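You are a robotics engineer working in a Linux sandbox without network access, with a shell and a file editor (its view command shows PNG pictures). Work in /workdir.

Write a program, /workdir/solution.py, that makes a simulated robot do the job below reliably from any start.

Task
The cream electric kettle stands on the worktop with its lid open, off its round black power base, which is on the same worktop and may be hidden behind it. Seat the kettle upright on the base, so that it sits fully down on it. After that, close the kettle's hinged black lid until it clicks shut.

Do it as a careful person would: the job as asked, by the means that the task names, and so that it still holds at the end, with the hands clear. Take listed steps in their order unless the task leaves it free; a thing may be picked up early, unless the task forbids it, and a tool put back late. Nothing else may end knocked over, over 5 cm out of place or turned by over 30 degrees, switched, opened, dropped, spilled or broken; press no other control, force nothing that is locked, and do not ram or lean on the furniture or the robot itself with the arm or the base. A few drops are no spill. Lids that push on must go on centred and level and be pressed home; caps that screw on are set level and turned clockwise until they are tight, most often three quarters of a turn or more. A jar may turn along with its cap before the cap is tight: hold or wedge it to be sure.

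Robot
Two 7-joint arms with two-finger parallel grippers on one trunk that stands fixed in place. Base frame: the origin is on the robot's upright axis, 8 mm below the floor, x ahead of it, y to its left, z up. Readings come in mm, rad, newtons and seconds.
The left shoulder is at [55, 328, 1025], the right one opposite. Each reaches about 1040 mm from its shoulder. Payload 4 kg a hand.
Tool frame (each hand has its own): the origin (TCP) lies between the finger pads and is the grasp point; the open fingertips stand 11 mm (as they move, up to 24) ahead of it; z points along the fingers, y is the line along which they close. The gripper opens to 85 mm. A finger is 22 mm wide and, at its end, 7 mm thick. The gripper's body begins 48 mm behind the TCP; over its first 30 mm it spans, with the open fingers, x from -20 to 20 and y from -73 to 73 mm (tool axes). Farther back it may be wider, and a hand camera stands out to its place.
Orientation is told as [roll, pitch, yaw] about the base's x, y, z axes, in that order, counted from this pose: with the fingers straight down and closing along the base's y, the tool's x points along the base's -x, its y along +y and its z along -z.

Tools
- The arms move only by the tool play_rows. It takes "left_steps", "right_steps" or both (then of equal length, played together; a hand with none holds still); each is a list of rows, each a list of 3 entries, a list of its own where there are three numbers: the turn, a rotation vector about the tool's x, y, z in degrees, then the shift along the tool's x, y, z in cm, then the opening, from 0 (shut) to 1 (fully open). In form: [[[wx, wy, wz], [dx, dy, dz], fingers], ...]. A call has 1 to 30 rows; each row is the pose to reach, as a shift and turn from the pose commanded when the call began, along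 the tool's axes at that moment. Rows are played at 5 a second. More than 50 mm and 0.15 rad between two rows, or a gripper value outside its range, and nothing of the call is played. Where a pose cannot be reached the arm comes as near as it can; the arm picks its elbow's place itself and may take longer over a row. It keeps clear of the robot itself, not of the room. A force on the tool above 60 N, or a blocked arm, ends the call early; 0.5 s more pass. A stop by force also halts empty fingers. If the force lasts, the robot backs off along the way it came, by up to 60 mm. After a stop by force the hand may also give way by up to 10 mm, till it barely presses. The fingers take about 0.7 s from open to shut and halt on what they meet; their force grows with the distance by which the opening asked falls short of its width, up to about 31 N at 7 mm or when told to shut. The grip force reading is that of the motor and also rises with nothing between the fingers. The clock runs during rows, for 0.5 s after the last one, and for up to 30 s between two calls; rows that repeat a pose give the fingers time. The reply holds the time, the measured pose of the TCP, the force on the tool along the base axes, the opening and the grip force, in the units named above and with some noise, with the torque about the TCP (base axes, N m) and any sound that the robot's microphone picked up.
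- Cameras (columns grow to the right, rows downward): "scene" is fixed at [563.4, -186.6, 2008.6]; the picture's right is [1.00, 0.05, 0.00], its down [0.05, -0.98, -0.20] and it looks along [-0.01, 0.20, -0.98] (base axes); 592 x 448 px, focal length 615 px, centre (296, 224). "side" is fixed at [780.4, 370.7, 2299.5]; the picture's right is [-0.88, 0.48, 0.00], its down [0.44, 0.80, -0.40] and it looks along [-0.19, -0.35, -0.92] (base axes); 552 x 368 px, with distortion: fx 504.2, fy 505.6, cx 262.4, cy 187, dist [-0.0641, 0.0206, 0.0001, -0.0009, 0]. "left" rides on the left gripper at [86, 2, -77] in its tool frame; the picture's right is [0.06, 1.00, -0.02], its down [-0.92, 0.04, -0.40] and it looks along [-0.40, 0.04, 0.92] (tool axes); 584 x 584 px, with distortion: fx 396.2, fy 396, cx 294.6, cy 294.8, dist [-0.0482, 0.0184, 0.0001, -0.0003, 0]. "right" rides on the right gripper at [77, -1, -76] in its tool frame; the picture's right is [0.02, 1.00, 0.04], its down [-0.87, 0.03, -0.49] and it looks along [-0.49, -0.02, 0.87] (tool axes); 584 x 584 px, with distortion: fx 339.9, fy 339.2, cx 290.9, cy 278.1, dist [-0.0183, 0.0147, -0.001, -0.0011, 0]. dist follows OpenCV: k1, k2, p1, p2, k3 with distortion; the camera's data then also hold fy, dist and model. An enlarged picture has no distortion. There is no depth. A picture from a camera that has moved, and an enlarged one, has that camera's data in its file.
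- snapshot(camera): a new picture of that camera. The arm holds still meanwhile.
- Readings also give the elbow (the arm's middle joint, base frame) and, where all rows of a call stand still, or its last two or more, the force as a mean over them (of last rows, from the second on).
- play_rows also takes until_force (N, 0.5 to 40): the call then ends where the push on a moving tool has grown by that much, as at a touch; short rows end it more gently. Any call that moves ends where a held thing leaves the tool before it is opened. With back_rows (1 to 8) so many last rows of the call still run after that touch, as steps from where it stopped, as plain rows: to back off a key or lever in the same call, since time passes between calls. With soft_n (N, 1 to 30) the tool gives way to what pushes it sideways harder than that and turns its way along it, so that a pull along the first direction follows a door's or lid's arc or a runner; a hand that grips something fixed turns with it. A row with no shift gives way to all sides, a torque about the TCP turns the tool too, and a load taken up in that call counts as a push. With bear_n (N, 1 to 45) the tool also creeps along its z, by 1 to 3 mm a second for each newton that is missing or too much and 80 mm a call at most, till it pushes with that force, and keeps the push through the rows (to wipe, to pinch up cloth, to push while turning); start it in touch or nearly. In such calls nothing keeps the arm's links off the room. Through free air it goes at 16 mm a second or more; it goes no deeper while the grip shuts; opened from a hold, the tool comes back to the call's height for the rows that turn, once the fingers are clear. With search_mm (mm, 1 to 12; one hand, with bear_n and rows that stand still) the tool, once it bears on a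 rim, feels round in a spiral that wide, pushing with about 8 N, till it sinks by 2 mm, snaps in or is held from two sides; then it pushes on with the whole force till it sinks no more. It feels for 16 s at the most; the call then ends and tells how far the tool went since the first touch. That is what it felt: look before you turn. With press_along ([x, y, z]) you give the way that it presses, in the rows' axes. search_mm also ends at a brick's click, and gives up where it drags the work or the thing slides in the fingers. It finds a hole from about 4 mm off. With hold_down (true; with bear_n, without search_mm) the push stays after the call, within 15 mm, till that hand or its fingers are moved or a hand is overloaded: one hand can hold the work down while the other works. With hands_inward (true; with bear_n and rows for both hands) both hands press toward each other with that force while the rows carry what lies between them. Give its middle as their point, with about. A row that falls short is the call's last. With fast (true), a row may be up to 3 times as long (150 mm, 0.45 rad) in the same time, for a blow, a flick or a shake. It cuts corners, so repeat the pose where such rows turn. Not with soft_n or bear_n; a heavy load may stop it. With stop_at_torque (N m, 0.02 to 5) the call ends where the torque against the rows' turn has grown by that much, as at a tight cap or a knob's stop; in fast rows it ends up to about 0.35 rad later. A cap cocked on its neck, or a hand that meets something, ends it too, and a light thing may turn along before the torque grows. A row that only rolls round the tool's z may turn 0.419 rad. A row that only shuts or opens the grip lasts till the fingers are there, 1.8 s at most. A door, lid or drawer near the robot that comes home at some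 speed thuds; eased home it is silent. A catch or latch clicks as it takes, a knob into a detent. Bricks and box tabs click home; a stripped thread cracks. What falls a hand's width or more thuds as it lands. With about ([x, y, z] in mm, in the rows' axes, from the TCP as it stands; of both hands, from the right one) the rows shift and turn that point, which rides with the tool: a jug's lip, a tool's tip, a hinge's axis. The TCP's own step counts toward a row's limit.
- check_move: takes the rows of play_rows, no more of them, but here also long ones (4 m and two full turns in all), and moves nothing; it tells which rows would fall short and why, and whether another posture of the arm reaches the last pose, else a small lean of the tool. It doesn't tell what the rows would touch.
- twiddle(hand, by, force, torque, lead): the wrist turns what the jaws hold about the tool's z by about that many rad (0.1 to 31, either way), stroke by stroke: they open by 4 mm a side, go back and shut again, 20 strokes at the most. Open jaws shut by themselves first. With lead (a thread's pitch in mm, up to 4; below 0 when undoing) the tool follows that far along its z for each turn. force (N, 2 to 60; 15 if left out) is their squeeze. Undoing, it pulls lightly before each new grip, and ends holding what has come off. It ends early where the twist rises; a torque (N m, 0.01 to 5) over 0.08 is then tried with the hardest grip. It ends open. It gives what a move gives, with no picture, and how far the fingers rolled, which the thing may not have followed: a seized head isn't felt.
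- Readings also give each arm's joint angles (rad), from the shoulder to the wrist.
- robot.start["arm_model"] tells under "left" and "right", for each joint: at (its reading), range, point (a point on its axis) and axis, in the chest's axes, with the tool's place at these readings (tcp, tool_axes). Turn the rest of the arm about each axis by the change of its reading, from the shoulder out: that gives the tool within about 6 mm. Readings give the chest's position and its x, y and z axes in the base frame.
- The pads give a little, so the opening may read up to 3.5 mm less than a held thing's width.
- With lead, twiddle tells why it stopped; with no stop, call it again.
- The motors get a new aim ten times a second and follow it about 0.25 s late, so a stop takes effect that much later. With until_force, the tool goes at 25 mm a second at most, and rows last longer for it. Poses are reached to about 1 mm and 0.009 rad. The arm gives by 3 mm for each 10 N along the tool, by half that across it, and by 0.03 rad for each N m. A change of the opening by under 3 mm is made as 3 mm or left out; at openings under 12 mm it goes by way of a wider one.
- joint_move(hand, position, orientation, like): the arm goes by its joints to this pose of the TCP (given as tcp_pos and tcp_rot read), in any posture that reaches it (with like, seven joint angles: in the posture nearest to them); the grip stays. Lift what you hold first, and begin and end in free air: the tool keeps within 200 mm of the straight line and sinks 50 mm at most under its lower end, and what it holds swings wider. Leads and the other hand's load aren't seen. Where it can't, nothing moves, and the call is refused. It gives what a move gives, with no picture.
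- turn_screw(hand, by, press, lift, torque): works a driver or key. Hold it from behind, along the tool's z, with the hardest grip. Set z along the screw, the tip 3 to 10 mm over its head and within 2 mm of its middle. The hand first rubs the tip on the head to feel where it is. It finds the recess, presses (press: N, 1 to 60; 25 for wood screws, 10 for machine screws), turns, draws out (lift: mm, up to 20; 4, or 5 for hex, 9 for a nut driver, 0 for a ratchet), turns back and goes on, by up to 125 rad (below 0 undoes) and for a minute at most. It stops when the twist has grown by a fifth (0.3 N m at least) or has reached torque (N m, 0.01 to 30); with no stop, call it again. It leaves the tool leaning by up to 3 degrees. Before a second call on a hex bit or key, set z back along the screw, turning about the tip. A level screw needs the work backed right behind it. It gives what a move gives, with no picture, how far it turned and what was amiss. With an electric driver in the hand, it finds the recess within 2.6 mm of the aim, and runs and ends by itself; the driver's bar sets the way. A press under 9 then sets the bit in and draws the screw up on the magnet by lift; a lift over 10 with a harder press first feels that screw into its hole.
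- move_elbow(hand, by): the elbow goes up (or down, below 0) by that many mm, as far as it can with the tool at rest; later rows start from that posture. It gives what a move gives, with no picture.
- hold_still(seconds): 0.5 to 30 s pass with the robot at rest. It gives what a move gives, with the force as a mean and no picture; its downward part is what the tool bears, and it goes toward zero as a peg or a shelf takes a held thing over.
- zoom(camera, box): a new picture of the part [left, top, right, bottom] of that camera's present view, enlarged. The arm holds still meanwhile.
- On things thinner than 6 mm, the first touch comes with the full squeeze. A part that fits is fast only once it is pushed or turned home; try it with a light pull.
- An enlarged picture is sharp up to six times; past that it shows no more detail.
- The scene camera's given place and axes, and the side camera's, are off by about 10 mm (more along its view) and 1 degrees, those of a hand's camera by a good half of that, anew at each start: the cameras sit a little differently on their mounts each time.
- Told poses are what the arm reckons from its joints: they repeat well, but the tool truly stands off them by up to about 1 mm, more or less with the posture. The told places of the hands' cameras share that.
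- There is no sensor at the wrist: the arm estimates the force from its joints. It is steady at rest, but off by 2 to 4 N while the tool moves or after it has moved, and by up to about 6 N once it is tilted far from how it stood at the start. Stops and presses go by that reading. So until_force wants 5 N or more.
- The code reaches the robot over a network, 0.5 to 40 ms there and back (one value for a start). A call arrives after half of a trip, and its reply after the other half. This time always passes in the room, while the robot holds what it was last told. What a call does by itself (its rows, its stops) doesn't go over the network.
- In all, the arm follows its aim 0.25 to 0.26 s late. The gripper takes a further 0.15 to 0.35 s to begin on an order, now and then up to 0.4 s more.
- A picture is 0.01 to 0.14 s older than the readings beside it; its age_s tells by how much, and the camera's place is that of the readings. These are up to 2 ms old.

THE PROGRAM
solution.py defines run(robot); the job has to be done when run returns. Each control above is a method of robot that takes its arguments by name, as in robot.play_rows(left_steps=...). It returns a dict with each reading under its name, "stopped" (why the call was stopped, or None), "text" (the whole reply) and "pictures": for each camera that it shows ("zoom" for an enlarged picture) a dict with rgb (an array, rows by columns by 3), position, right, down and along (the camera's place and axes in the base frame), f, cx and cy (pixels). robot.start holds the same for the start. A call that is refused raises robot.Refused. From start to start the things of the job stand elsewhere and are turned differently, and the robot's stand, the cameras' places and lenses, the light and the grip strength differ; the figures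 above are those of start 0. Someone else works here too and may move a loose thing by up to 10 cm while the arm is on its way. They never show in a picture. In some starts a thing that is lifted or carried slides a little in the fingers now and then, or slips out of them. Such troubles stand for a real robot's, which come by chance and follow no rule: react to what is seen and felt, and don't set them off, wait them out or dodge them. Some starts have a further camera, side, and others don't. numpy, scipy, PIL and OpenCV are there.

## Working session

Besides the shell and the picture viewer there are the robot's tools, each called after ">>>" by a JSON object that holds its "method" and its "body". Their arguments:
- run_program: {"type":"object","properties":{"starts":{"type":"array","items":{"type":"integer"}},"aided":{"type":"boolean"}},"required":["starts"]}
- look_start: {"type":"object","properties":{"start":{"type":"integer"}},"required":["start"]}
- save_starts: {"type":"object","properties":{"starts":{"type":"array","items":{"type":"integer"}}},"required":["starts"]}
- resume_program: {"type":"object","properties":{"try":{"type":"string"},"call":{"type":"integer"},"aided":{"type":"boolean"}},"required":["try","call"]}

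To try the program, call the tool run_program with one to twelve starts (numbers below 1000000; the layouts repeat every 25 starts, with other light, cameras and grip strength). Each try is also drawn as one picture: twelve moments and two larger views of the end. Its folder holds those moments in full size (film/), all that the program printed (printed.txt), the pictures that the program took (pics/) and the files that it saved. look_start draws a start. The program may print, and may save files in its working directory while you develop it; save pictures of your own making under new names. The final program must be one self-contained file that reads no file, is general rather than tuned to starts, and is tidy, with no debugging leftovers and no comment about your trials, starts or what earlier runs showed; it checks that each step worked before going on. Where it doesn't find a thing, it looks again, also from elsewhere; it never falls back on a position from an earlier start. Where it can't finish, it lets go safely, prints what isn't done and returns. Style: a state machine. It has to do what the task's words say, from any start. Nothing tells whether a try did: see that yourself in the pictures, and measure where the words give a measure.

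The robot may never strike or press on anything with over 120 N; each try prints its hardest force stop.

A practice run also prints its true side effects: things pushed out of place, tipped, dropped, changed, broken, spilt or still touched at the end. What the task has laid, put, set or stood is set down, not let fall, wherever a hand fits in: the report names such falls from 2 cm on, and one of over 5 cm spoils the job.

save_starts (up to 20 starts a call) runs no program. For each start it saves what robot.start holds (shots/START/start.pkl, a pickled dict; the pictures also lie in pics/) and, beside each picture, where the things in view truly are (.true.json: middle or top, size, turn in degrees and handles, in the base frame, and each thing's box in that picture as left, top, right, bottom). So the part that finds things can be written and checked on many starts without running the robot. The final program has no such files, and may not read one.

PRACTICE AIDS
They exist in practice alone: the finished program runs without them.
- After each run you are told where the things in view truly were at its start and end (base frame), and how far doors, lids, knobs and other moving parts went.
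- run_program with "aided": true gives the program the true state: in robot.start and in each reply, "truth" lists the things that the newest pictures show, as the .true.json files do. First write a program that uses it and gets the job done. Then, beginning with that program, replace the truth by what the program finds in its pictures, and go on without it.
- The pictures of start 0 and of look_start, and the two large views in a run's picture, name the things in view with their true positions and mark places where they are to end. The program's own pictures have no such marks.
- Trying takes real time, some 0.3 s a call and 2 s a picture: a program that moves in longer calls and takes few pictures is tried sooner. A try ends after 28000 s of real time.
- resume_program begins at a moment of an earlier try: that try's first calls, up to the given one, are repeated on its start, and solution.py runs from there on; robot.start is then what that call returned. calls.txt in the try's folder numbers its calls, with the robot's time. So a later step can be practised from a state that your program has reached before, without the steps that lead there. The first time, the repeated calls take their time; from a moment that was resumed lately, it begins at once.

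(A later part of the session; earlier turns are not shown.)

```bash
cd /workdir && cat src/f_job.py dev/trace.py
```

```text
# --------------------------------------------------------------- the states

HOOK_OPENING, LOOSE_OPENING = 50.0, 39.0
BAR_WIDTHS = (17.0, 37.0)
MOST_SETBACKS, MOST_STATES = 7, 150


class Job:
    """Each state is a method that acts, checks the result and returns the next state."""

    def __init__(self, robot):
        self.arms = [Arm(robot, side) for side in ("left", "right")]
        self.sight = Sight(robot, self.arms)
        self.planner = Planner(self.arms, self.sight)
        self.move = None      # the move for which a hand is at the handle
        self.grip = None      # that hand's pose in the kettle's frame, while it holds it
        self.legs = 0
        self.untouched = True
        self.clicked = False

    # What the states share.

    @property
    def layout(self):
        return self.sight.layout

    @property
    def seated(self):
        if self.layout is None:
            return False
        off = self.layout.kettle[:3, 3] - self.layout.base - SEAT_HEIGHT * UP
        return np.hypot(*off[:2]) < 7.5 and abs(off[2]) < 3.0 and lean(self.layout.kettle) < 1.8

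    @property
    def shut(self):
        return self.layout is not None and self.layout.lid < (8.0 if self.clicked else 0.0)

    def look(self, kettle=None):
        """Look at the things; where they are not found, look again from elsewhere with an idle hand."""
        expected = self.layout if kettle is None else self.layout._replace(kettle=kettle)
        idle = [arm for arm in self.arms if apart(arm.aim, lookout(arm))[0] < 140]
        for number in (3, 1, None):
            if self.sight.look(expected, self.untouched):
                return
            for arm in idle if number else ():
                self.travel(arm, lookout(arm, number))
        raise Setback("kettle or base was not found")

    def travel(self, arm, goal):
        if steps(arm.aim, goal, 3, 2) > 1:
            for pose, joints in self.planner.route(arm, goal):
                arm.hop(pose, joints)

    def unmoved(self, before):
        """Look, and tell whether the kettle is still where it was."""
        self.look()
        return steps(before, self.layout.kettle, 12, 6) == 1

    def close_in(self, arm, goal):
        """Take a hand near the kettle, watching it; tell whether it stayed in place."""
        kettle = self.layout.kettle
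        for other in self.arms:
            if other is not arm:
                self.travel(other, lookout(other))
        for pose, joints in self.planner.route(arm, goal):
            arm.hop(pose, joints)
            if apart(pose, goal)[0] < 200 and not self.unmoved(kettle):
                return False
        return True

    def bring(self, kettle, pace, **options):
        """Move the held kettle to this pose, then see how it lies in the hand."""
        arm = self.move.arm
        done = arm.glide(kettle @ self.grip, pace, np.linalg.inv(self.grip), **options)
        if arm.width < BAR_WIDTHS[0]:
            self.grip = None
            raise Setback("the kettle slipped out of the hand")
        self.look(arm.pose @ np.linalg.inv(self.grip))
        self.grip = np.linalg.inv(self.layout.kettle) @ arm.aim
        if steps(self.grip, self.move.grip, 20, 20) > 1:
            raise Setback("the kettle slid too far in the hand")
        return done

    def let_go(self):
        """Open the hand and draw it out of the handle."""
        move, grip, arm = self.move, self.grip, self.move.arm
        self.move = self.grip = None
        if arm.opening < LOOSE_OPENING:
            arm.grip(LOOSE_OPENING)
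        if grip is not None:
            arm.glide(entry(arm.aim @ np.linalg.inv(grip), move), 8)
            arm.grip(HOOK_OPENING)
        if not arm.glide(backed(arm.aim, STANDOFF), 10, until_force=14):
            raise Setback("the hand caught on its way out of the handle")
        arm.swing(0)

    def set_down(self):
        """Stand the held kettle on the worktop, clear of the base."""
        arm, base, about = self.move.arm, self.layout.base, np.linalg.inv(self.grip)
        rest = upright(arm.aim @ about, base[2])
        if np.linalg.norm(rest[:3, 3] - base) < 215:
            rest[:2, 3] = base[:2] + 215 * unit(self.sight.first.kettle[:2, 3] - base[:2])
            for kettle in (arm.aim @ about, rest):
                arm.glide(upright(kettle, base[2] + CARRY_LIFT) @ self.grip, 10, about)
        arm.glide(shifted(rest, -UP) @ self.grip, 4, about, until_force=20)

    def withdraw(self):
        """Leave the kettle standing and take both hands clear."""
        if self.grip is not None:
            self.set_down()
        if self.move:
            self.let_go()
        for arm in self.arms:
            try:
                self.travel(arm, lookout(arm))
            except Setback:
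                self.rear_up(arm)

    def rear_up(self, arm):
        """From any posture: raise the whole arm, then turn its wrist to face the worktop."""
        raised = arm.joints
        raised[1] = min(raised[1], 0.0)
        for goal in (raised, arm.posture(lookout(arm))):
            count = int(np.ceil(np.abs(goal - arm.joints).max() / 1.1 - 0.05))
            for joints in np.linspace(arm.joints, goal, count + 1)[1:]:
                arm.hop(arm.forward(joints)[0], joints)

    # The states.

    def unfold(self):
        """Turn each wrist over, out at the side, so that the hand faces the worktop."""
        for arm in self.arms:
            if arm.aim[0, 3] > 380:
                arm.glide(shifted(arm.aim, (370 - arm.aim[0, 3], 0, 0)), 25)
            self.rear_up(arm)
        return self.survey

    def survey(self):
        """Look from three pairs of places, which also shows how the cameras sit."""
        found = 0
        for number in (0, 1, 2, 3, 0, 1):
            for arm in self.arms:
                self.travel(arm, lookout(arm, number))
            found += self.sight.look(self.layout, self.untouched)
            if found == 3:
                return self.decide
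        raise Setback("kettle or base was not found")

    def decide(self):
        if not self.seated:
            return self.approach
        if self.layout.lid > 45:
            return self.tip_lid
        return self.finish if self.shut else self.press_lid

    def approach(self):
        move = self.planner.next_move()
        move.arm.grip(HOOK_OPENING)
        if not self.close_in(move.arm, backed(entry(self.layout.kettle, move), STANDOFF)):
            return self.decide
        self.move = move
        return self.grasp

    def grasp(self):
        arm = self.move.arm
        for gap in (45, 0):
            kettle = self.layout.kettle
            if not arm.glide(backed(entry(kettle, self.move), gap), until_force=12):
                raise Setback("the hand met something on its way into the handle")
            if not self.unmoved(kettle):
                return self.release
        self.untouched = False
        arm.grip(LOOSE_OPENING)
        arm.glide(self.layout.kettle @ self.move.grip, 8)
        arm.grip(0)
        if not BAR_WIDTHS[0] < arm.width < BAR_WIDTHS[1]:
            raise Setback("the fingers missed the handle")
        self.grip, self.legs = np.linalg.inv(self.layout.kettle) @ arm.aim, 0
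        return self.carry

    def carry(self):
        """One leg of the way: level and high enough first, then on toward the goal."""
        base, kettle, _ = self.layout
        if self.move.onto_base:
            self.follow_base()
        height = base[2] + (CARRY_LIFT if self.move.onto_base or np.hypot(*(kettle[:2, 3] - base[:2])) < 190
                            else TURN_LIFT)
        here, hover = upright(kettle, height), upright(self.move.goal, height)
        self.legs += 1
        tolerance = 2.0 + 0.2 * self.legs if self.move.onto_base else 12.0
        if steps(kettle, hover, tolerance, tolerance) == 1:
            return self.lower
        if self.legs > 14:
            raise Setback("the kettle could not be brought over its place")
        sunk = height - kettle[2, 3] + 77 * np.sin(np.radians(lean(kettle)))
        if self.legs == 1 or (sunk > 7 and self.move.onto_base):
            self.bring(here, 6)
            return self.carry
        if steps(here, hover, RUN_IN + 20, 10) > 1:
            hover = upright(gate(self.move), height)
        elif self.move.onto_base:
            self.move.arm.swing(self.move.swing)
        if not self.bring(between(here, hover, 1 / steps(here, hover, 120, 60)), 12):
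            raise Setback("the arm was stopped while it carried the kettle")
        return self.carry

    def follow_base(self):
        """Keep the move's goal on the base; plan the landing anew if that has been moved."""
        move, seat = self.move, self.layout.base + SEAT_HEIGHT * UP
        if np.linalg.norm(seat - move.goal[:3, 3]) > 10:
            move = self.planner.best(self.layout.kettle, self.planner.landings(move._replace(worth=40.0)))
            if move is None:
                raise Setback("the base was moved out of this grip's reach")
        self.move = move._replace(goal=frame(seat, angles(move.goal)[0]))

    def lower(self):
        self.bring(shifted(self.move.goal, -1.5 * UP), 4, until_force=20)
        if self.move.onto_base and np.hypot(*(self.layout.kettle[:2, 3] - self.layout.base[:2])) > 6:
            return self.carry
        return self.release

    def release(self):
        self.let_go()
        self.look()
        return self.decide

    def tip_lid(self):
        """Push the upright lid from behind with the shut fingers, so that it swings down."""
        kettle = self.layout.kettle
        arm, (start, end) = self.planner.stroke(
            [[kettle @ frame((x, 0, 245), 180 + offset, pitch) @ frame((-15, 0, 0)) for x in (135, 25)]
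             for offset in range(-90, 91, 15) for pitch in (10, 25)])
        arm.grip(0)
        if self.close_in(arm, start):
            arm.glide(end, 6, until_force=10)
            arm.glide(shifted(between(start, arm.aim, 0.8), 35 * UP))
            self.look()
            if self.layout.lid > 45:
                raise Setback("the lid did not swing down")
        return self.decide

    def press_lid(self):
        """Bear down on the knob with the side of the shut fingers, harder each time, till it clicks."""
        def over(lid, height, yaw, pitch):
            knob = apply(frames(self.layout._replace(lid=lid))[LID], (KNOB_MIDDLE, 0, KNOB_PROFILE[-1][1]))
            return frame(knob + height * UP, yaw, pitch) @ frame((-8, 0, 11))

        arm, (start, end) = self.planner.stroke(
            [[over(self.layout.lid, 35, yaw, pitch), over(0, -4, yaw, pitch)]
             for yaw in range(-90, 46, 15) for pitch in (5, 15, 25)])
        arm.grip(0)
        if self.close_in(arm, start):
            arm.glide(end, 4, until_force=12)
            for force in (10, 16, 24, 33, 44):
                if arm.clicked:
                    break
                down = TOOL_AXES @ arm.aim[:3, :3].T @ -UP
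                arm.follow([arm.aim] * 12, bear_n=force, press_along=down.tolist())
            self.clicked = arm.clicked
            arm.glide(start)
            self.look()
            if not self.shut:
                raise Setback("the lid did not click shut")
        return self.decide

    def finish(self):
        self.withdraw()
        self.look()
        return None if self.seated and self.shut else self.decide

    def recover(self):
        self.withdraw()
        if self.layout is None:
            return self.survey
        self.look()
        return self.decide

    def give_up(self):
        self.withdraw()


def run(robot):
    job = Job(robot)
    state, setbacks = job.unfold, 0
    for count in itertools.count():
        if state is None or setbacks > MOST_SETBACKS + 2:
            break
        if setbacks >= MOST_SETBACKS or count >= MOST_STATES:
            state = job.give_up
        try:
            state = state()
        except (Setback, robot.Refused) as trouble:
            print("Setback in %s: %s" % (state.__name__, trouble))
            state, setbacks = job.recover, setbacks + 1
    print("The kettle is seated on its base." if job.seated else "Not done: the kettle is not seated on its base.")
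    print("The lid is shut." if job.shut else "Not done: the lid has not clicked shut.")


# ---- development tracing
import pickle, time
np.set_printoptions(precision=1,suppress=True,linewidth=200)
CRUTCH=False
def _tl(tr,old):
    base,ket,lid=old if old else (None,None,None); T={x['name']:x for x in tr}
    if 'kettle' in T:
        x=T['kettle'];a=np.radians(x['yaw']); ket=frame(np.array([x['centre'][0],x['centre'][1],x['foot_top_z'][0] if x['tilt']==0 else x['centre'][2]-98])-31.5*np.array([np.cos(a),np.sin(a),0]),x['yaw']); _tl.tilt=x['tilt']
    if 'kettle lid' in T: lid=T['kettle lid']['now']
    for x in tr:
        if x['name']=='kettle base': base=np.array(x['top'])-16.6*UP if 'top' in x else np.array(x['centre'])-12*UP
    return Layout(base,ket,lid)
class _Robot:
    def __init__(s,r): s.r=r; s.start=r.start; s.Refused=r.Refused; s.shots=[]; s.T=None
    def __getattr__(s,n):
        def call(**k):
            try: L=getattr(s.r,n)(**k)
            except s.Refused as e: print('    REFUSED',n,e); raise
            if n=='zoom':
                s.shots.append((k['camera'],L['pictures']['zoom'],L.get('truth')))
                if 'truth' in L: s.T=_tl(L['truth'],s.T)
            else:
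                h=k.get('hand') or ('left' if 'left_steps' in k else 'right')
                if n=='play_rows' or L['stopped'] or L.get('heard'): print('   ',n[:4],h,L['t'],L[h+'_tcp_pos'],'F',L[h+'_wrist_force'],'w',L[h+'_grip_width'],L[h+'_grip_force'],np.array(L[h+'_joint angles']),L['stopped'] or '',L.get('heard',''),'OOR' if 'out of reach' in L['text'] else '', L['text'].split('chest axes')[-1].split('\n',1)[-1] if 'bear_n' in k else '')
            return L
        return call
_views,_look,_fit,_run,_next=Sight.views,Sight.look,Sight.fit,run,Planner.next_move
def views(s,region):
    s.robot.shots=[]; v=_views(s,region); s.rec.append(dict(shots=s.robot.shots,middle=region.mean(0))); return v
def look(s,expected=None,standing=False):
    s.rec=[]; t=time.process_time(); ok=_look(s,expected,standing); T=s.robot.T; n=s.n=getattr(s,'n',-1)+1
    pickle.dump(dict(rec=s.rec,balls=np.vstack([a.balls() for a in s.arms]),expected=expected and tuple(expected),standing=standing,truth=T and tuple(T)),open('look%02d.pkl'%n,'wb'))
    L=s.last[2]; txt='  look %d %s x%d %s %.1fs'%(n,ok,len(s.rec),s.quality,time.process_time()-t)
    if T:
        txt+=' ERR base %s ket %s yaw %.1f lean %.1f/%s lid %.1f/%.1f'%(L.base-T.base,L.kettle[:3,3]-T.kettle[:3,3],wrap(angles(L.kettle)[0]-angles(T.kettle)[0]),lean(L.kettle),_tl.tilt,L.lid,T.lid)
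        if CRUTCH: s.layout=T; s.first=s.first or T; ok=True
    else: txt+=' base %s ket %s yaw %.1f lean %.1f lid %.1f'%(L.base,L.kettle[:3,3],angles(L.kettle)[0],lean(L.kettle),L.lid)
    print(txt); return ok
_match=Sight.match
def match(s,*a):
    m=_match(s,*a); s.ms.append(m); return m
def fit(s,views,*a):
    s.ms=[]; f=_fit(s,views,*a); M=s.ms[-len(views):]; s.last=(views,M,f.layout)
    close=np.concatenate([m[2] for m in M])&(abs(s.misses(views,M,f.layout))<1.5); o=np.concatenate([np.where(m[0].dark,s.shapes.owner[m[0].piece],-1) for m in M])
    s.quality=[(int(close[o==k].sum()),int((o==k).sum())) for k in range(3)]; return f
Sight.match,Sight.fit=match,fit
def next_move(s):
    t=time.process_time(); m=_next(s); print('  PLAN %.1f'%m.worth,m.arm.side,'offset %.0f'%wrap(angles(m.grip)[0]-180),'from',s.sight.layout.kettle[:3,3],'%.0f'%angles(s.sight.layout.kettle)[0],'to',m.goal[:3,3],'%.0f'%angles(m.goal)[0],'swing',m.swing,'%.1fs'%(time.process_time()-t)); return m
Sight.views,Sight.look,Planner.next_move=views,look,next_move
def _state(name):
    f=getattr(Job,name)
    def g(s): print(name.upper()); return f(s)
    g.__name__=name; setattr(Job,name,g)
for _n in 'unfold survey approach grasp carry lower release tip_lid press_lid finish recover give_up'.split(): _state(_n)
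def run(robot):
    pickle.dump({k:v for k,v in robot.start.items()},open('start.pkl','wb')); _run(_Robot(robot))
```

>>> {"method": "run_program", "body": {"starts": [0,1,3,5,9,6], "aided": true}}

```text
start 0: the program ran to its end; ended at 234 s after 154 calls; force stops 0; side effects: none; picture: runs/011_start0/film.png
truly, at the start (base frame, mm): kettle middle [597.0, -11.0, 1016.0], turned 153.0 degrees; kettle base top [841.0, -25.0, 935.0], turned -2.0 degrees; kettle lid middle [577.0, -2.0, 1174.0], turned to 82.0 degrees (shut 0.0, open 82.0); towel warmer door middle [657.0, -429.0, 1117.0], turned to 0.0 degrees (shut 0.0, open 110.0); sponge middle [597.0, 221.0, 934.0]; kettle switch middle [619.0, 86.0, 940.0], turned to 0.0 degrees (shut 0.0, open 14.0)
truly, at the end (base frame, mm): kettle middle [809.0, -22.0, 1032.0], turned 177.0 degrees; kettle base top [841.0, -25.0, 935.0], turned -2.0 degrees; kettle lid middle [836.0, -24.0, 1133.0], turned to -0.0 degrees (shut 0.0, open 82.0); towel warmer door middle [657.0, -429.0, 1117.0], turned to 0.0 degrees (shut 0.0, open 110.0); sponge middle [597.0, 221.0, 934.0]; dish cloth middle [813.0, -434.0, 1259.0], its own corners [[683.0, -294.0, 1259.0], [673.0, -554.0, 1259.0], [935.0, -568.0, 1259.0], [946.0, -308.0, 1261.0]], 100% lying open
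truly, parts that move: kettle lid turns from 0 (shut) to 82 (open) degrees: 82 at the start, -0 to 82 on the way, -0 at the end; towel warmer door turns from 0 (shut) to 110 (open) degrees: 0 at the start, 0 to 0 on the way, 0 at the end; kettle switch turns from 0 (shut) to 14 (open) degrees: 0 at the start, 0 to 0 on the way, 0 at the end; soap dispenser pump slides from 0 (shut) to 13 (open) mm: -0 at the start, -0 to -0 on the way, -0 at the end
0.1/0 lid 81.9/81.8
RELEASE
    play left 187.2 [751.4, -15.7, 1112.0] F [0.8, -0.6, -1.5] w 38.9 0.0 [ 0.1  1.  -0.   1.2  1.4 -1.3  0.8]    
    play left 188.7 [750.7, -15.7, 1113.9] F [-0.6, -2.5, -1.4] w 38.9 0.0 [ 0.1  0.9 -0.   1.2  1.4 -1.2  0.6]    
    play left 190.2 [750.6, -15.8, 1114.2] F [-0.5, -2.7, -1.6] w 49.6 0.0 [ 0.1  0.9 -0.   1.2  1.4 -1.2  0.6]    
    play left 195.0 [721.1, 80.2, 1114.4] F [-0.3, -3.6, -2.6] w 49.6 0.0 [-0.1  0.9 -0.   1.3  1.4 -1.4  0.7]    
  look 14 True x1 [(185, 240), (603, 622), (247, 294)] 0.7s ERR base [-1.5 -0.1  1.2] ket [-1.  -0.6  0.7] yaw 0.3 lean 0.0/0 lid 81.9/81.8
TIP_LID
    play left 197.7 [721.1, 79.9, 1114.0] F [-0.2, -3.6, -2.6] w 0.0 25.1 [-0.1  0.9 -0.   1.3  1.4 -1.4  0.7]    
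  look 15 True x1 [(190, 244), (588, 598), (254, 293)] 0.6s ERR base [-1.5 -0.1  1.3] ket [-1.  -0.5  0.7] yaw 0.3 lean 0.0/0 lid 82.0/81.8
  look 16 True x1 [(172, 225), (501, 511), (245, 289)] 0.6s ERR base [-1.4 -0.1  1.3] ket [-0.9 -0.5  1. ] yaw 0.4 lean 0.0/0 lid 82.0/81.8
  look 17 True x1 [(173, 225), (459, 468), (243, 282)] 0.6s ERR base [-1.4 -0.   1.4] ket [-0.9 -0.5  0.8] yaw 0.4 lean 0.0/0 lid 82.1/81.8
    play left 212.7 [807.5, -9.8, 1182.0] F [-0.4, -1.0, -1.1] w 0.0 25.4 [ 0.1  0.8  0.   1.   1.6 -1.  -1.4]    
    play left 214.2 [785.4, -9.4, 1217.2] F [0.4, -2.0, -1.5] w 0.0 25.1 [ 0.1  0.7  0.   1.   1.6 -1.  -1.4]    
  look 18 True x1 [(157, 198), (358, 367), (126, 151)] 0.9s ERR base [-1.5 -0.1  1.4] ket [-0.7 -0.4  0.7] yaw 0.3 lean 0.2/0 lid 2.9/2.9
PRESS_LID
    play left 216.3 [785.7, -9.2, 1217.3] F [0.4, -2.1, -1.5] w 0.0 25.7 [ 0.1  0.7  0.   1.   1.6 -1.  -1.4]    
  look 19 True x1 [(160, 199), (417, 422), (102, 118)] 0.9s ERR base [-1.4 -0.1  1.4] ket [-0.7 -0.5  0.7] yaw 0.3 lean 0.2/0 lid 2.8/2.9
    play left 221.5 [849.0, -18.8, 1176.2] F [1.8, -2.0, 4.8] w 0.0 21.0 [ 0.1  0.9 -0.   0.9  1.5 -0.9 -1.3]    
    play left 224.4 [848.9, -18.3, 1173.1] F [3.1, -2.4, 9.2] w 0.0 21.0 [ 0.1  0.9 -0.   0.9  1.5 -0.9 -1.3]  click  heard: click
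    play left 225.9 [847.2, -18.6, 1202.8] F [0.1, -2.2, -2.0] w 0.0 25.1 [ 0.1  0.9  0.   0.9  1.5 -0.9 -1.4]    
  look 20 True x1 [(159, 200), (417, 424), (113, 122)] 0.9s ERR base [-1.4 -0.1  1.4] ket [-1.4 -0.4  0.7] yaw 0.3 lean 0.2/0 lid -0.1/-0.0
FINISH
  look 21 True x1 [(221, 281), (625, 643), (176, 199)] 1.0s ERR base [-1.5 -0.   0. ] ket [-1.5 -0.3  0.7] yaw 0.4 lean 0.1/0 lid -0.1/-0.0
The kettle is seated on its base.
The lid is shut.

start 1: the program ran to its end; ended at 239 s after 156 calls; force stops 0; side effects: none; picture: runs/011_start1/film.png
truly, at the start (base frame, mm): kettle middle [575.0, -102.0, 1016.0], turned -10.0 degrees; kettle base top [828.0, -154.0, 935.0], turned -7.0 degrees; kettle lid middle [597.0, -105.0, 1174.0], turned to 82.0 degrees (shut 0.0, open 82.0); kettle switch middle [581.0, -201.0, 940.0], turned to 0.0 degrees (shut 0.0, open 14.0); towel warmer door middle [610.0, -541.0, 1117.0], turned to 0.0 degrees (shut 0.0, open 110.0); sponge middle [577.0, 108.0, 934.0]
truly, at the end (base frame, mm): kettle middle [821.0, -123.0, 1032.0], turned 105.0 degrees; kettle base top [828.0, -154.0, 935.0], turned -7.0 degrees; kettle lid middle [828.0, -150.0, 1133.0], turned to -0.0 degrees (shut 0.0, open 82.0); towel warmer door middle [610.0, -541.0, 1117.0], turned to 0.0 degrees (shut 0.0, open 110.0); sponge middle [577.0, 108.0, 934.0]; dish cloth middle [766.0, -559.0, 1259.0], its own corners [[649.0, -408.0, 1259.0], [616.0, -666.0, 1259.0], [876.0, -703.0, 1259.0], [909.0, -445.0, 1261.0]], 100% lying open
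truly, parts that move: kettle lid turns from 0 (shut) to 82 (open) degrees: 82 at the start, -0 to 82 on the way, -0 at the end; kettle switch turns from 0 (shut) to 14 (open) degrees: 0 at the start, 0 to 0 on the way, 0 at the end; towel warmer door turns from 0 (shut) to 110 (open) degrees: 0 at the start, 0 to 0 on the way, 0 at the end; soap dispenser pump slides from 0 (shut) to 13 (open) mm: -0 at the start, -0 to -0 on the way, -0 at the end
4 0.0 [ 1.1  1.2  1.   0.8 -2.3 -0.8 -0.2]    
    play left 185.2 [705.3, -103.9, 1112.6] F [2.6, 1.4, -0.8] w 50.4 0.1 [ 1.4  1.2  1.   1.  -2.3 -0.9 -0.3]    
  look 13 True x1 [(127, 150), (501, 528), (205, 291)] 0.6s ERR base [-0.4 -0.5  0.4] ket [-1.1 -0.8 -0.3] yaw -0.0 lean 0.1/0 lid 81.6/81.8
TIP_LID
    play left 193.2 [705.6, -103.3, 1112.7] F [1.9, 0.3, 0.4] w 0.0 21.1 [ 1.   1.  -0.   1.  -1.4 -1.3 -0.5]    
  look 14 True x1 [(240, 262), (609, 635), (233, 303)] 0.6s ERR base [-0.4 -0.6  0.4] ket [-1.2 -0.8 -0.3] yaw -0.0 lean 0.1/0 lid 81.6/81.8
  look 15 True x1 [(214, 236), (575, 596), (235, 308)] 0.6s ERR base [-0.4 -0.7  0.5] ket [-1.3 -0.9 -0.1] yaw -0.0 lean 0.1/0 lid 81.6/81.8
  look 16 True x1 [(220, 245), (540, 562), (231, 308)] 0.6s ERR base [-0.4 -0.6  0.5] ket [-1.3 -0.8 -0.2] yaw 0.0 lean 0.1/0 lid 81.6/81.8
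  look 17 True x1 [(180, 200), (457, 473), (229, 303)] 0.6s ERR base [-0.4 -0.6  0.6] ket [-1.2 -0.9 -0.2] yaw -0.0 lean 0.1/0 lid 81.5/81.8
    play left 208.2 [806.9, -126.6, 1181.7] F [-1.2, 1.2, -1.3] w 0.0 21.9 [ 0.8  0.8  0.2  1.1 -1.4 -0.3  1.2]    
    play left 209.9 [800.8, -104.7, 1216.7] F [0.5, -0.1, -0.2] w 0.0 21.7 [ 0.8  0.7  0.2  1.1 -1.5 -0.3  1.3]    
  look 18 True x1 [(181, 200), (420, 440), (110, 151)] 0.9s ERR base [-0.6 -0.6  0.6] ket [-1.2 -1.  -0.3] yaw -0.1 lean 0.2/0 lid 3.0/2.9
PRESS_LID
    play left 212.0 [800.8, -105.0, 1216.4] F [0.4, -0.1, -0.2] w 0.0 22.1 [ 0.8  0.7  0.2  1.1 -1.5 -0.3  1.3]    
  look 19 True x1 [(189, 214), (329, 341), (51, 60)] 0.9s ERR base [-0.6 -0.6  0.6] ket [-1.3 -1.  -0.1] yaw -0.0 lean 0.2/0 lid -0.7/2.9
    play left 217.1 [823.3, -164.9, 1175.3] F [0.6, -1.1, 9.1] w 0.0 19.7 [ 0.7  0.9  0.   1.  -1.2 -0.5  1. ]    
    play left 220.0 [823.3, -164.9, 1175.2] F [0.6, -1.3, 9.9] w 0.0 19.9 [ 0.7  0.9  0.   1.  -1.2 -0.5  1. ]    : [[1.0, 0.0, 0.0001], [0.0, 1.0, 0.0], [-0.0001, 0.0, 1.0]]
    play left 222.9 [823.1, -165.8, 1172.1] F [-0.4, -2.7, 15.9] w 0.0 19.6 [ 0.7  0.9  0.   1.  -1.1 -0.5  1. ]  click  heard: click
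    play left 224.4 [823.4, -163.4, 1199.0] F [-0.9, 0.4, 0.4] w 0.0 22.4 [ 0.7  0.9  0.   1.  -1.3 -0.5  1.2]    
  look 20 True x1 [(184, 209), (318, 328), (59, 61)] 0.9s ERR base [-0.6 -0.5  0.6] ket [-1.3 -0.9 -0.1] yaw -0.0 lean 0.3/0 lid -0.1/-0.0
FINISH
  look 21 True x1 [(280, 305), (648, 673), (179, 198)] 0.9s ERR base [-0.7 -0.6 -0.8] ket [-1.5 -0.9 -0. ] yaw -0.2 lean 0.2/0 lid -0.0/-0.0
The kettle is seated on its base.
The lid is shut.

start 3: the program ran to its end; ended at 333 s after 235 calls; force stops 0; side effects: none; picture: runs/011_start3/film.png
truly, at the start (base frame, mm): kettle middle [672.0, -66.0, 998.0], turned -5.0 degrees; kettle base top [978.0, -108.0, 917.0], turned 71.0 degrees; kettle lid middle [693.0, -67.0, 1157.0], turned to 82.0 degrees (shut 0.0, open 82.0); towel warmer door middle [658.0, -477.0, 1099.0], turned to 0.0 degrees (shut 0.0, open 110.0); sponge middle [622.0, 172.0, 917.0]; kettle switch middle [687.0, -164.0, 922.0], turned to -0.0 degrees (shut 0.0, open 14.0); towel warmer switch middle [642.0, -625.0, 934.0], turned to -7.0 degrees (shut -7.0, open 7.0)
truly, at the end (base frame, mm): kettle middle [961.0, -82.0, 1014.0], turned 123.0 degrees; kettle base top [978.0, -108.0, 917.0], turned 71.0 degrees; kettle lid middle [975.0, -105.0, 1115.0], turned to -0.0 degrees (shut 0.0, open 82.0); towel warmer door middle [658.0, -477.0, 1099.0], turned to 0.0 degrees (shut 0.0, open 110.0); sponge middle [622.0, 172.0, 917.0]; dish cloth middle [814.0, -495.0, 1241.0], its own corners [[696.0, -344.0, 1242.0], [664.0, -603.0, 1242.0], [924.0, -639.0, 1241.0], [957.0, -381.0, 1243.0]], 100% lying open
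truly, parts that move: kettle lid turns from 0 (shut) to 82 (open) degrees: 82 at the start, -0 to 82 on the way, -0 at the end; towel warmer door turns from 0 (shut) to 110 (open) degrees: 0 at the start, 0 to 0 on the way, 0 at the end; kettle switch turns from 0 (shut) to 14 (open) degrees: -0 at the start, -0 to -0 on the way, 0 at the end; towel warmer switch turns from -7 (shut) to 7 (open) degrees: -7 at the start, -7 to -7 on the way, -7 at the end; soap dispenser pump slides from 0 (shut) to 13 (open) mm: -0 at the start, -0 to -0 on the way, -0 at the end
    
    play right 262.5 [925.5, -35.3, 1094.9] F [1.7, 0.4, -3.3] w 39.5 0.0 [ 0.8  1.2  1.1  1.2  0.  -0.5  0.6]    
    play right 264.0 [925.4, -35.4, 1094.9] F [1.6, 0.4, -3.2] w 50.4 0.1 [ 0.8  1.2  1.1  1.2  0.  -0.5  0.6]    
    play right 268.7 [827.7, -58.6, 1095.6] F [2.6, 1.9, -3.6] w 50.4 0.1 [ 1.   1.1  1.1  1.6  0.  -0.7  0.6]    
  look 25 True x1 [(169, 211), (537, 559), (248, 296)] 0.6s ERR base [-0.2  0.2 -0.5] ket [-1.4  0.9 -0.3] yaw 0.1 lean 0.2/0 lid 82.7/81.8
TIP_LID
    play right 278.0 [827.6, -58.1, 1095.3] F [1.2, 0.7, -1.8] w 0.0 21.6 [ 0.4  0.8  0.   1.6 -0.2 -0.8  1.7]    
  look 26 True x1 [(203, 250), (577, 591), (269, 312)] 0.6s ERR base [-0.1 -0.  -0.5] ket [-1.3  0.7 -0.5] yaw 0.0 lean 0.2/0 lid 82.8/81.8
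  look 27 True x1 [(197, 240), (500, 510), (264, 303)] 0.6s ERR base [-0.2 -0.1 -0.5] ket [-1.4  0.5 -0.6] yaw 0.0 lean 0.2/0 lid 82.8/81.8
  look 28 True x1 [(224, 270), (505, 518), (257, 299)] 0.6s ERR base [-0.2 -0.1 -0.4] ket [-1.4  0.4 -0.4] yaw 0.0 lean 0.2/0 lid 82.7/81.8
  look 29 True x1 [(186, 220), (361, 371), (207, 244)] 0.6s ERR base [-0.2 -0.3 -0.4] ket [-1.2  0.3 -0.5] yaw 0.0 lean 0.2/0 lid 82.7/81.8
    play right 293.0 [948.5, -87.8, 1163.6] F [2.1, 1.9, -4.6] w 0.0 21.7 [ 0.4  0.9  0.   1.  -1.4 -0.3  1.3]    
    play right 294.5 [937.4, -69.4, 1198.5] F [2.1, 1.0, -4.4] w 0.0 22.0 [ 0.4  0.8 -0.   0.9 -1.6 -0.4  1.6]    
  look 30 True x1 [(148, 186), (342, 350), (83, 101)] 0.9s ERR base [-0.3 -0.2 -0.4] ket [-0.9  0.  -0.5] yaw 0.1 lean 0.2/0 lid 2.9/2.9
PRESS_LID
    play right 296.5 [937.3, -69.3, 1198.5] F [2.1, 1.0, -4.3] w 0.0 21.5 [ 0.4  0.8 -0.   0.9 -1.6 -0.4  1.6]    
  look 31 True x1 [(166, 207), (427, 441), (87, 101)] 0.9s ERR base [-0.2 -0.1 -0.3] ket [-1.1  0.1 -0.2] yaw 0.1 lean 0.2/0 lid 2.7/2.9
    play right 302.1 [976.9, -118.9, 1157.2] F [3.0, 0.3, 2.5] w 0.0 17.7 [ 0.3  0.9 -0.   0.9 -1.  -0.4  1. ]    
    play right 305.0 [977.0, -119.8, 1153.9] F [4.3, 0.4, 9.6] w 0.0 18.1 [ 0.3  1.  -0.   0.9 -1.  -0.4  0.9]  click  heard: click
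    play right 306.5 [976.3, -117.8, 1179.1] F [-0.2, 0.6, -3.1] w 0.0 21.9 [ 0.3  0.9  0.   0.9 -1.2 -0.3  1.1]    
  look 32 True x1 [(159, 205), (425, 441), (77, 82)] 0.9s ERR base [-0.2 -0.1 -0.3] ket [-1.2  0.1 -0.2] yaw 0.1 lean 0.1/0 lid 0.0/-0.0
FINISH
  look 33 True x1 [(266, 323), (650, 671), (181, 195)] 1.0s ERR base [-0.3 -0.3 -0.7] ket [-1.1  0.  -0.3] yaw 0.1 lean 0.1/0 lid 0.0/-0.0
The kettle is seated on its base.
The lid is shut.

start 5: the program ran to its end; ended at 257 s after 168 calls; force stops 0; side effects: none; picture: runs/011_start5/film.png
truly, at the start (base frame, mm): kettle middle [606.0, 24.0, 1003.0], turned 152.0 degrees; kettle base top [870.0, 13.0, 922.0], turned 0.0 degrees; kettle lid middle [587.0, 34.0, 1162.0], turned to 82.0 degrees (shut 0.0, open 82.0); sponge middle [564.0, 234.0, 922.0]; towel warmer door middle [696.0, -395.0, 1105.0], turned to 0.0 degrees (shut 0.0, open 110.0); kettle switch middle [631.0, 120.0, 928.0], turned to -0.0 degrees (shut 0.0, open 14.0)
truly, at the end (base frame, mm): kettle middle [857.0, 42.0, 1019.0], turned 114.0 degrees; kettle base top [870.0, 13.0, 922.0], turned 0.0 degrees; kettle lid middle [868.0, 16.0, 1120.0], turned to -0.0 degrees (shut 0.0, open 82.0); towel warmer door middle [696.0, -395.0, 1105.0], turned to 0.0 degrees (shut 0.0, open 110.0); sponge middle [564.0, 234.0, 922.0]; dish cloth middle [852.0, -396.0, 1246.0], its own corners [[719.0, -259.0, 1247.0], [715.0, -519.0, 1247.0], [977.0, -527.0, 1247.0], [982.0, -267.0, 1248.0]], 100% lying open
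truly, parts that move: kettle lid turns from 0 (shut) to 82 (open) degrees: 82 at the start, -0 to 82 on the way, -0 at the end; towel warmer door turns from 0 (shut) to 110 (open) degrees: 0 at the start, 0 to 0 on the way, 0 at the end; kettle switch turns from 0 (shut) to 14 (open) degrees: -0 at the start, -0 to -0 on the way, 0 at the end; soap dispenser pump slides from 0 (shut) to 14 (open) mm: -0 at the start, -0 to -0 on the way, -0 at the end
0.7  1. ]    
    play right 191.1 [828.8, 91.9, 1101.3] F [1.0, 3.7, -0.9] w 38.8 0.0 [ 0.8  0.9  0.7  1.4  0.1 -0.7  1. ]    
    play right 192.8 [829.0, 91.4, 1101.7] F [-0.2, 3.6, -0.6] w 49.8 0.0 [ 0.8  0.9  0.7  1.4  0.1 -0.7  1. ]    
    play right 198.4 [740.7, 44.3, 1100.8] F [-0.2, 1.8, -0.2] w 49.8 0.1 [ 0.9  0.8  0.7  1.8  0.1 -0.9  1.1]    
  look 15 True x1 [(157, 187), (491, 530), (226, 259)] 0.7s ERR base [-0.7  0.7  0.7] ket [-0.1  0.6 -0.6] yaw 0.2 lean 0.1/0 lid 82.2/81.9
TIP_LID
    play right 204.6 [741.4, 44.4, 1101.0] F [-0.2, 3.5, -1.6] w 0.0 25.9 [ 0.5  0.7  0.   1.8 -0.  -0.9  1.6]    
  look 16 True x1 [(173, 205), (457, 497), (243, 276)] 0.7s ERR base [-0.6  0.7  0.7] ket [-0.2  0.5 -0.4] yaw 0.2 lean 0.1/0 lid 82.1/81.9
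  look 17 True x1 [(192, 222), (487, 532), (240, 279)] 0.6s ERR base [-0.6  0.7  0.8] ket [-0.1  0.5 -0.5] yaw 0.2 lean 0.1/0 lid 82.3/81.9
  look 18 True x1 [(183, 224), (437, 482), (202, 221)] 0.6s ERR base [-0.4  0.5  0.8] ket [-0.1  0.3 -0.5] yaw 0.1 lean 0.2/0 lid 82.3/81.9
  look 19 True x1 [(120, 153), (230, 267), (170, 187)] 0.6s ERR base [-0.3 -0.   0.9] ket [ 0.1  0.1 -0.2] yaw 0.2 lean 0.1/0 lid 82.2/81.9
    play right 223.1 [844.9, 37.6, 1169.0] F [-1.3, 2.7, -1.2] w 0.0 26.1 [ 0.7  0.9 -0.   0.9 -1.6 -0.8  1.4]    
    play right 224.6 [836.0, 58.1, 1203.3] F [0.1, 0.5, -0.9] w 0.0 26.3 [ 0.7  0.9 -0.1  0.8 -1.7 -0.8  1.6]    
  look 20 True x1 [(143, 176), (355, 375), (111, 121)] 0.9s ERR base [-0.4  0.4  0.9] ket [ 0.2  0.1 -0.3] yaw 0.3 lean 0.1/0 lid 2.8/2.8
PRESS_LID
    play right 226.7 [836.2, 57.6, 1203.4] F [0.0, 0.5, -1.0] w 0.0 26.4 [ 0.7  0.9 -0.1  0.8 -1.7 -0.8  1.6]    
  look 21 True x1 [(156, 189), (372, 393), (87, 101)] 1.0s ERR base [-0.4  0.4  1. ] ket [ 0.1  0.1 -0.2] yaw 0.2 lean 0.1/0 lid 2.9/2.8
    play right 232.5 [868.4, 1.5, 1162.8] F [1.4, 3.8, 6.2] w 0.0 30.7 [ 0.6  0.8  0.   1.1 -1.1 -0.6  1. ]    
    play right 235.4 [868.6, 0.4, 1160.1] F [0.7, 1.8, 10.5] w 0.0 30.8 [ 0.6  0.8  0.   1.1 -1.1 -0.6  1. ]  click  heard: click
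    play right 236.9 [867.7, 2.8, 1191.6] F [0.5, 2.5, -2.2] w 0.0 26.1 [ 0.6  0.8  0.   1.1 -1.3 -0.6  1.1]    
  look 22 True x1 [(153, 189), (375, 395), (102, 110)] 0.9s ERR base [-0.4  0.3  1. ] ket [ 0.1  0.  -0.1] yaw 0.2 lean 0.1/0 lid 0.1/-0.0
FINISH
  look 23 True x1 [(236, 284), (591, 618), (167, 190)] 0.9s ERR base [-0.5  0.3  0.6] ket [ 0.  -0.1  0.1] yaw 0.3 lean 0.1/0 lid 0.0/-0.0
The kettle is seated on its base.
The lid is shut.

start 9: the program ran to its end; ended at 162 s after 79 calls; force stops 0; side effects: none; picture: runs/011_start9/film.png
truly, at the start (base frame, mm): kettle middle [678.0, -47.0, 1018.0], turned -10.0 degrees; kettle base top [911.0, -56.0, 936.0], turned -79.0 degrees; kettle lid middle [700.0, -50.0, 1176.0], turned to 82.0 degrees (shut 0.0, open 82.0); towel warmer door middle [711.0, -463.0, 1119.0], turned to 0.0 degrees (shut 0.0, open 110.0); kettle switch middle [686.0, -146.0, 942.0], turned to 0.0 degrees (shut 0.0, open 14.0); sponge middle [561.0, 149.0, 936.0]; towel warmer switch middle [711.0, -612.0, 954.0], turned to -7.0 degrees (shut -7.0, open 7.0); dish cloth middle [867.0, -464.0, 1261.0], its own corners [[734.0, -327.0, 1261.0], [730.0, -587.0, 1261.0], [993.0, -595.0, 1261.0], [997.0, -335.0, 1263.0]], 100% lying open; top right counter drawer middle [729.0, -490.0, 798.0], slid to 0.0 (shut 0.0, open 475.0)
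truly, at the end (base frame, mm): kettle middle [698.0, -93.0, 1018.0], turned -10.0 degrees; kettle base top [911.0, -56.0, 936.0], turned -79.0 degrees; kettle lid middle [720.0, -96.0, 1176.0], turned to 81.9 degrees (shut 0.0, open 82.0); towel warmer door middle [711.0, -463.0, 1119.0], turned to 0.0 degrees (shut 0.0, open 110.0); sponge middle [561.0, 149.0, 936.0]
truly, parts that move: kettle lid turns from 0 (shut) to 82 (open) degrees: 82 at the start, 81.9 to 82 on the way, 81.9 at the end; towel warmer door turns from 0 (shut) to 110 (open) degrees: 0 at the start, 0 to 0 on the way, 0 at the end; kettle switch turns from 0 (shut) to 14 (open) degrees: 0 at the start, 0 to 0 on the way, 0 at the end; towel warmer switch turns from -7 (shut) to 7 (open) degrees: -7 at the start, -7 to -7 on the way, -7 at the end; top right counter drawer slides from 0 (shut) to 475 (open) mm: 0 at the start, 0 to 0 on the way, 0 at the end; soap dispenser pump slides from 0 (shut) to 14 (open) mm: -0 at the start, -0 to -0 on the way, -0 at the end
UNFOLD
    play right 16.6 [370.1, -334.8, 1130.2] F [1.0, -2.2, 0.4] w 85.3 0.0 [ 1.5  0.3  1.9  1.6 -0.3  1.6 -2.7]    
SURVEY
  look 0 True x1 [(418, 493), (474, 684), (203, 244)] 7.5s ERR base [ 5.8 -3.6 -4.4] ket [ 3.8 -3.7 -5. ] yaw 0.3 lean 0.0/0 lid 81.8/82.0
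  look 1 True x1 [(386, 461), (587, 704), (222, 269)] 0.7s ERR base [ 1.1 -0.5  0.7] ket [ 0.4 -0.4  0.1] yaw 0.3 lean 0.0/0 lid 82.2/82.0
  look 2 True x1 [(411, 487), (569, 682), (211, 251)] 0.6s ERR base [ 0.6 -0.3  0.8] ket [ 0.2 -0.4  0.2] yaw 0.4 lean 0.0/0 lid 81.9/82.0
APPROACH
  PLAN 5.6 left offset 105 from [647.1 -41.9 920.2] -10 to [650.7 -45.2 920.2] 90 swing 0 1.4s
    play left 104.8 [399.8, 209.9, 1259.8] F [-0.6, -1.8, -1.1] w 50.4 0.1 [ 0.2 -0.6  0.   2.1  2.8 -0.6  2.3]    
  look 3 True x1 [(361, 437), (564, 648), (210, 240)] 0.7s ERR base [ 0.6 -0.1  1.1] ket [ 0.3 -0.3  0.1] yaw 0.4 lean 0.0/0 lid 81.6/82.0
  look 4 True x1 [(276, 349), (518, 604), (203, 259)] 0.6s ERR base [0.5 0.  1.1] ket [ 0.1 -0.4  0.1] yaw 0.1 lean 0.0/0 lid 81.5/81.9
APPROACH
Setback in approach: handle or base is out of reach
RECOVER
  look 5 True x1 [(370, 452), (573, 676), (207, 250)] 0.6s ERR base [ 0.5 -0.   0.6] ket [ 0.  -0.5  0. ] yaw 0.1 lean 0.0/0 lid 81.8/81.9
APPROACH
Setback in approach: handle or base is out of reach
RECOVER
  look 6 True x1 [(367, 452), (569, 674), (209, 250)] 0.6s ERR base [ 0.5 -0.   0.6] ket [ 0.  -0.4  0. ] yaw 0.1 lean 0.0/0 lid 81.9/81.9
APPROACH
Setback in approach: handle or base is out of reach
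RECOVER
  look 7 True x1 [(369, 452), (573, 675), (208, 251)] 0.6s ERR base [ 0.4 -0.   0.6] ket [ 0.  -0.4  0. ] yaw 0.1 lean 0.0/0 lid 81.9/81.9
APPROACH
Setback in approach: handle or base is out of reach
RECOVER
  look 8 True x1 [(371, 452), (574, 675), (208, 250)] 0.6s ERR base [0.4 0.  0.6] ket [-0.  -0.4 -0. ] yaw 0.1 lean 0.0/0 lid 81.9/81.9
APPROACH
Setback in approach: handle or base is out of reach
RECOVER
  look 9 True x1 [(372, 452), (570, 674), (209, 250)] 0.6s ERR base [0.3 0.  0.6] ket [-0.1 -0.3 -0. ] yaw 0.1 lean 0.0/0 lid 82.0/81.9
APPROACH
Setback in approach: handle or base is out of reach
RECOVER
  look 10 True x1 [(372, 452), (570, 673), (207, 250)] 0.6s ERR base [0.3 0.1 0.6] ket [-0.1 -0.3 -0. ] yaw 0.1 lean 0.0/0 lid 82.0/81.9
APPROACH
Setback in approach: handle or base is out of reach
GIVE_UP
Not done: the kettle is not seated on its base.
Not done: the lid has not clicked shut.

start 6: the program ran to its end; ended at 227 s after 157 calls; force stops 0; side effects: none; picture: runs/011_start6/film.png
truly, at the start (base frame, mm): kettle middle [593.0, 49.0, 1010.0], turned -155.0 degrees; kettle base top [869.0, 56.0, 929.0], turned 4.0 degrees; kettle lid middle [574.0, 40.0, 1168.0], turned to 82.0 degrees (shut 0.0, open 82.0); towel warmer door middle [729.0, -365.0, 1111.0], turned to 0.0 degrees (shut 0.0, open 110.0); sponge middle [605.0, 230.0, 928.0]; kettle switch middle [531.0, 127.0, 934.0], turned to 0.0 degrees (shut 0.0, open 14.0); dish cloth middle [885.0, -353.0, 1253.0], its own corners [[741.0, -227.0, 1253.0], [758.0, -487.0, 1253.0], [1020.0, -474.0, 1253.0], [1004.0, -214.0, 1255.0]], 100% lying open; top right counter drawer middle [749.0, -390.0, 790.0], slid to 0.0 (shut 0.0, open 475.0)
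truly, at the end (base frame, mm): kettle middle [843.0, 40.0, 1026.0], turned -147.0 degrees; kettle base top [869.0, 56.0, 929.0], turned 4.0 degrees; kettle lid middle [867.0, 55.0, 1127.0], turned to -0.0 degrees (shut 0.0, open 82.0); towel warmer door middle [729.0, -365.0, 1111.0], turned to 0.0 degrees (shut 0.0, open 110.0); sponge middle [605.0, 230.0, 928.0]
truly, parts that move: kettle lid turns from 0 (shut) to 82 (open) degrees: 82 at the start, -0 to 82 on the way, -0 at the end; towel warmer door turns from 0 (shut) to 110 (open) degrees: 0 at the start, 0 to 0 on the way, 0 at the end; kettle switch turns from 0 (shut) to 14 (open) degrees: 0 at the start, 0 to 0 on the way, 0 at the end; top right counter drawer slides from 0 (shut) to 475 (open) mm: 0 at the start, 0 to 0 on the way, 0 at the end; soap dispenser pump slides from 0 (shut) to 13 (open) mm: -0 at the start, -0 to -0 on the way, -0 at the end
 play left 180.2 [782.1, 8.3, 1125.5] F [-1.3, -1.1, -10.0] w 29.0 21.9 [ 0.1  0.8 -0.1  1.4  1.2 -1.   1.1]    
  look 15 True x1 [(167, 212), (333, 360), (149, 180)] 0.9s ERR base [-1.3  0.8  0.2] ket [-1.6  0.7 -0.3] yaw -0.2 lean 0.3/0 lid 2.7/2.8
CARRY
LOWER
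    play left 183.2 [781.4, 7.6, 1103.9] F [-1.2, -0.2, -8.1] w 29.0 22.4 [ 0.1  0.8 -0.1  1.4  1.2 -1.   1.2]    
  look 16 True x1 [(170, 211), (357, 379), (145, 181)] 0.9s ERR base [-1.3  0.9  0.2] ket [-1.7 -0.1 -0.6] yaw -0.1 lean 0.1/0 lid 2.9/2.8
RELEASE
    play left 186.4 [781.6, 7.8, 1102.6] F [-1.7, 0.3, -0.7] w 38.9 0.0 [ 0.1  0.8 -0.1  1.4  1.2 -1.   1.2]    
    play left 189.1 [790.8, 14.0, 1107.2] F [-1.4, 0.7, -1.1] w 38.9 0.1 [ 0.   0.9 -0.1  1.3  1.3 -1.   0.7]    
    play left 190.6 [790.4, 12.9, 1106.3] F [-1.5, 0.5, -1.3] w 49.5 0.1 [ 0.   0.9 -0.1  1.3  1.3 -1.   0.7]    
    play left 195.4 [742.7, 100.6, 1107.1] F [-2.0, -0.9, -0.1] w 49.5 0.0 [-0.1  0.8 -0.1  1.5  1.3 -1.2  0.8]    
  look 17 True x1 [(212, 254), (659, 688), (157, 187)] 1.0s ERR base [-0.9  1.1  0.2] ket [-1.   0.6 -0.2] yaw -0.2 lean 0.2/0 lid 2.6/2.8
PRESS_LID
    play left 198.3 [742.8, 100.4, 1106.6] F [-2.0, -0.9, -0.2] w 0.0 17.4 [-0.1  0.8 -0.1  1.5  1.3 -1.2  0.8]    
  look 18 True x1 [(202, 250), (523, 547), (173, 214)] 1.0s ERR base [-1.   1.1  0.3] ket [-1.   0.7 -0.3] yaw -0.2 lean 0.2/0 lid 2.7/2.8
  look 19 True x1 [(174, 214), (428, 449), (160, 189)] 1.0s ERR base [-1.   1.1  0.3] ket [-0.8  0.7 -0.4] yaw -0.2 lean 0.2/0 lid 2.7/2.8
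  look 20 True x1 [(188, 228), (413, 432), (130, 149)] 0.9s ERR base [-1.   1.   0.3] ket [-0.8  0.7 -0.5] yaw -0.3 lean 0.2/0 lid 2.7/2.8
  look 21 True x1 [(163, 207), (449, 468), (105, 118)] 0.9s ERR base [-0.9  1.2  0.3] ket [-0.8  0.6 -0.3] yaw -0.3 lean 0.2/0 lid 2.7/2.8
    play left 214.6 [875.4, 70.9, 1168.6] F [-1.6, 1.5, 5.4] w 0.0 12.1 [-0.   1.  -0.   0.8  1.6 -1.  -1.4]    
    play left 217.5 [875.7, 71.2, 1165.8] F [2.3, 1.3, 10.1] w 0.0 11.9 [-0.   1.  -0.   0.8  1.5 -1.  -1.4]  click  heard: click
    play left 219.0 [874.3, 70.0, 1195.8] F [-1.5, -1.2, -1.8] w 0.0 17.8 [-0.   1.   0.   0.7  1.6 -1.1 -1.5]    
  look 22 True x1 [(163, 206), (449, 470), (97, 109)] 0.9s ERR base [-0.9  1.3  0.3] ket [-0.9  0.7 -0.3] yaw -0.3 lean 0.1/0 lid 0.1/-0.0
FINISH
  look 23 True x1 [(265, 318), (688, 721), (170, 194)] 1.0s ERR base [-0.9  1.1 -1.1] ket [-1.   0.7 -0.4] yaw -0.2 lean 0.1/0 lid -0.0/-0.0
The kettle is seated on its base.
The lid is shut.
```

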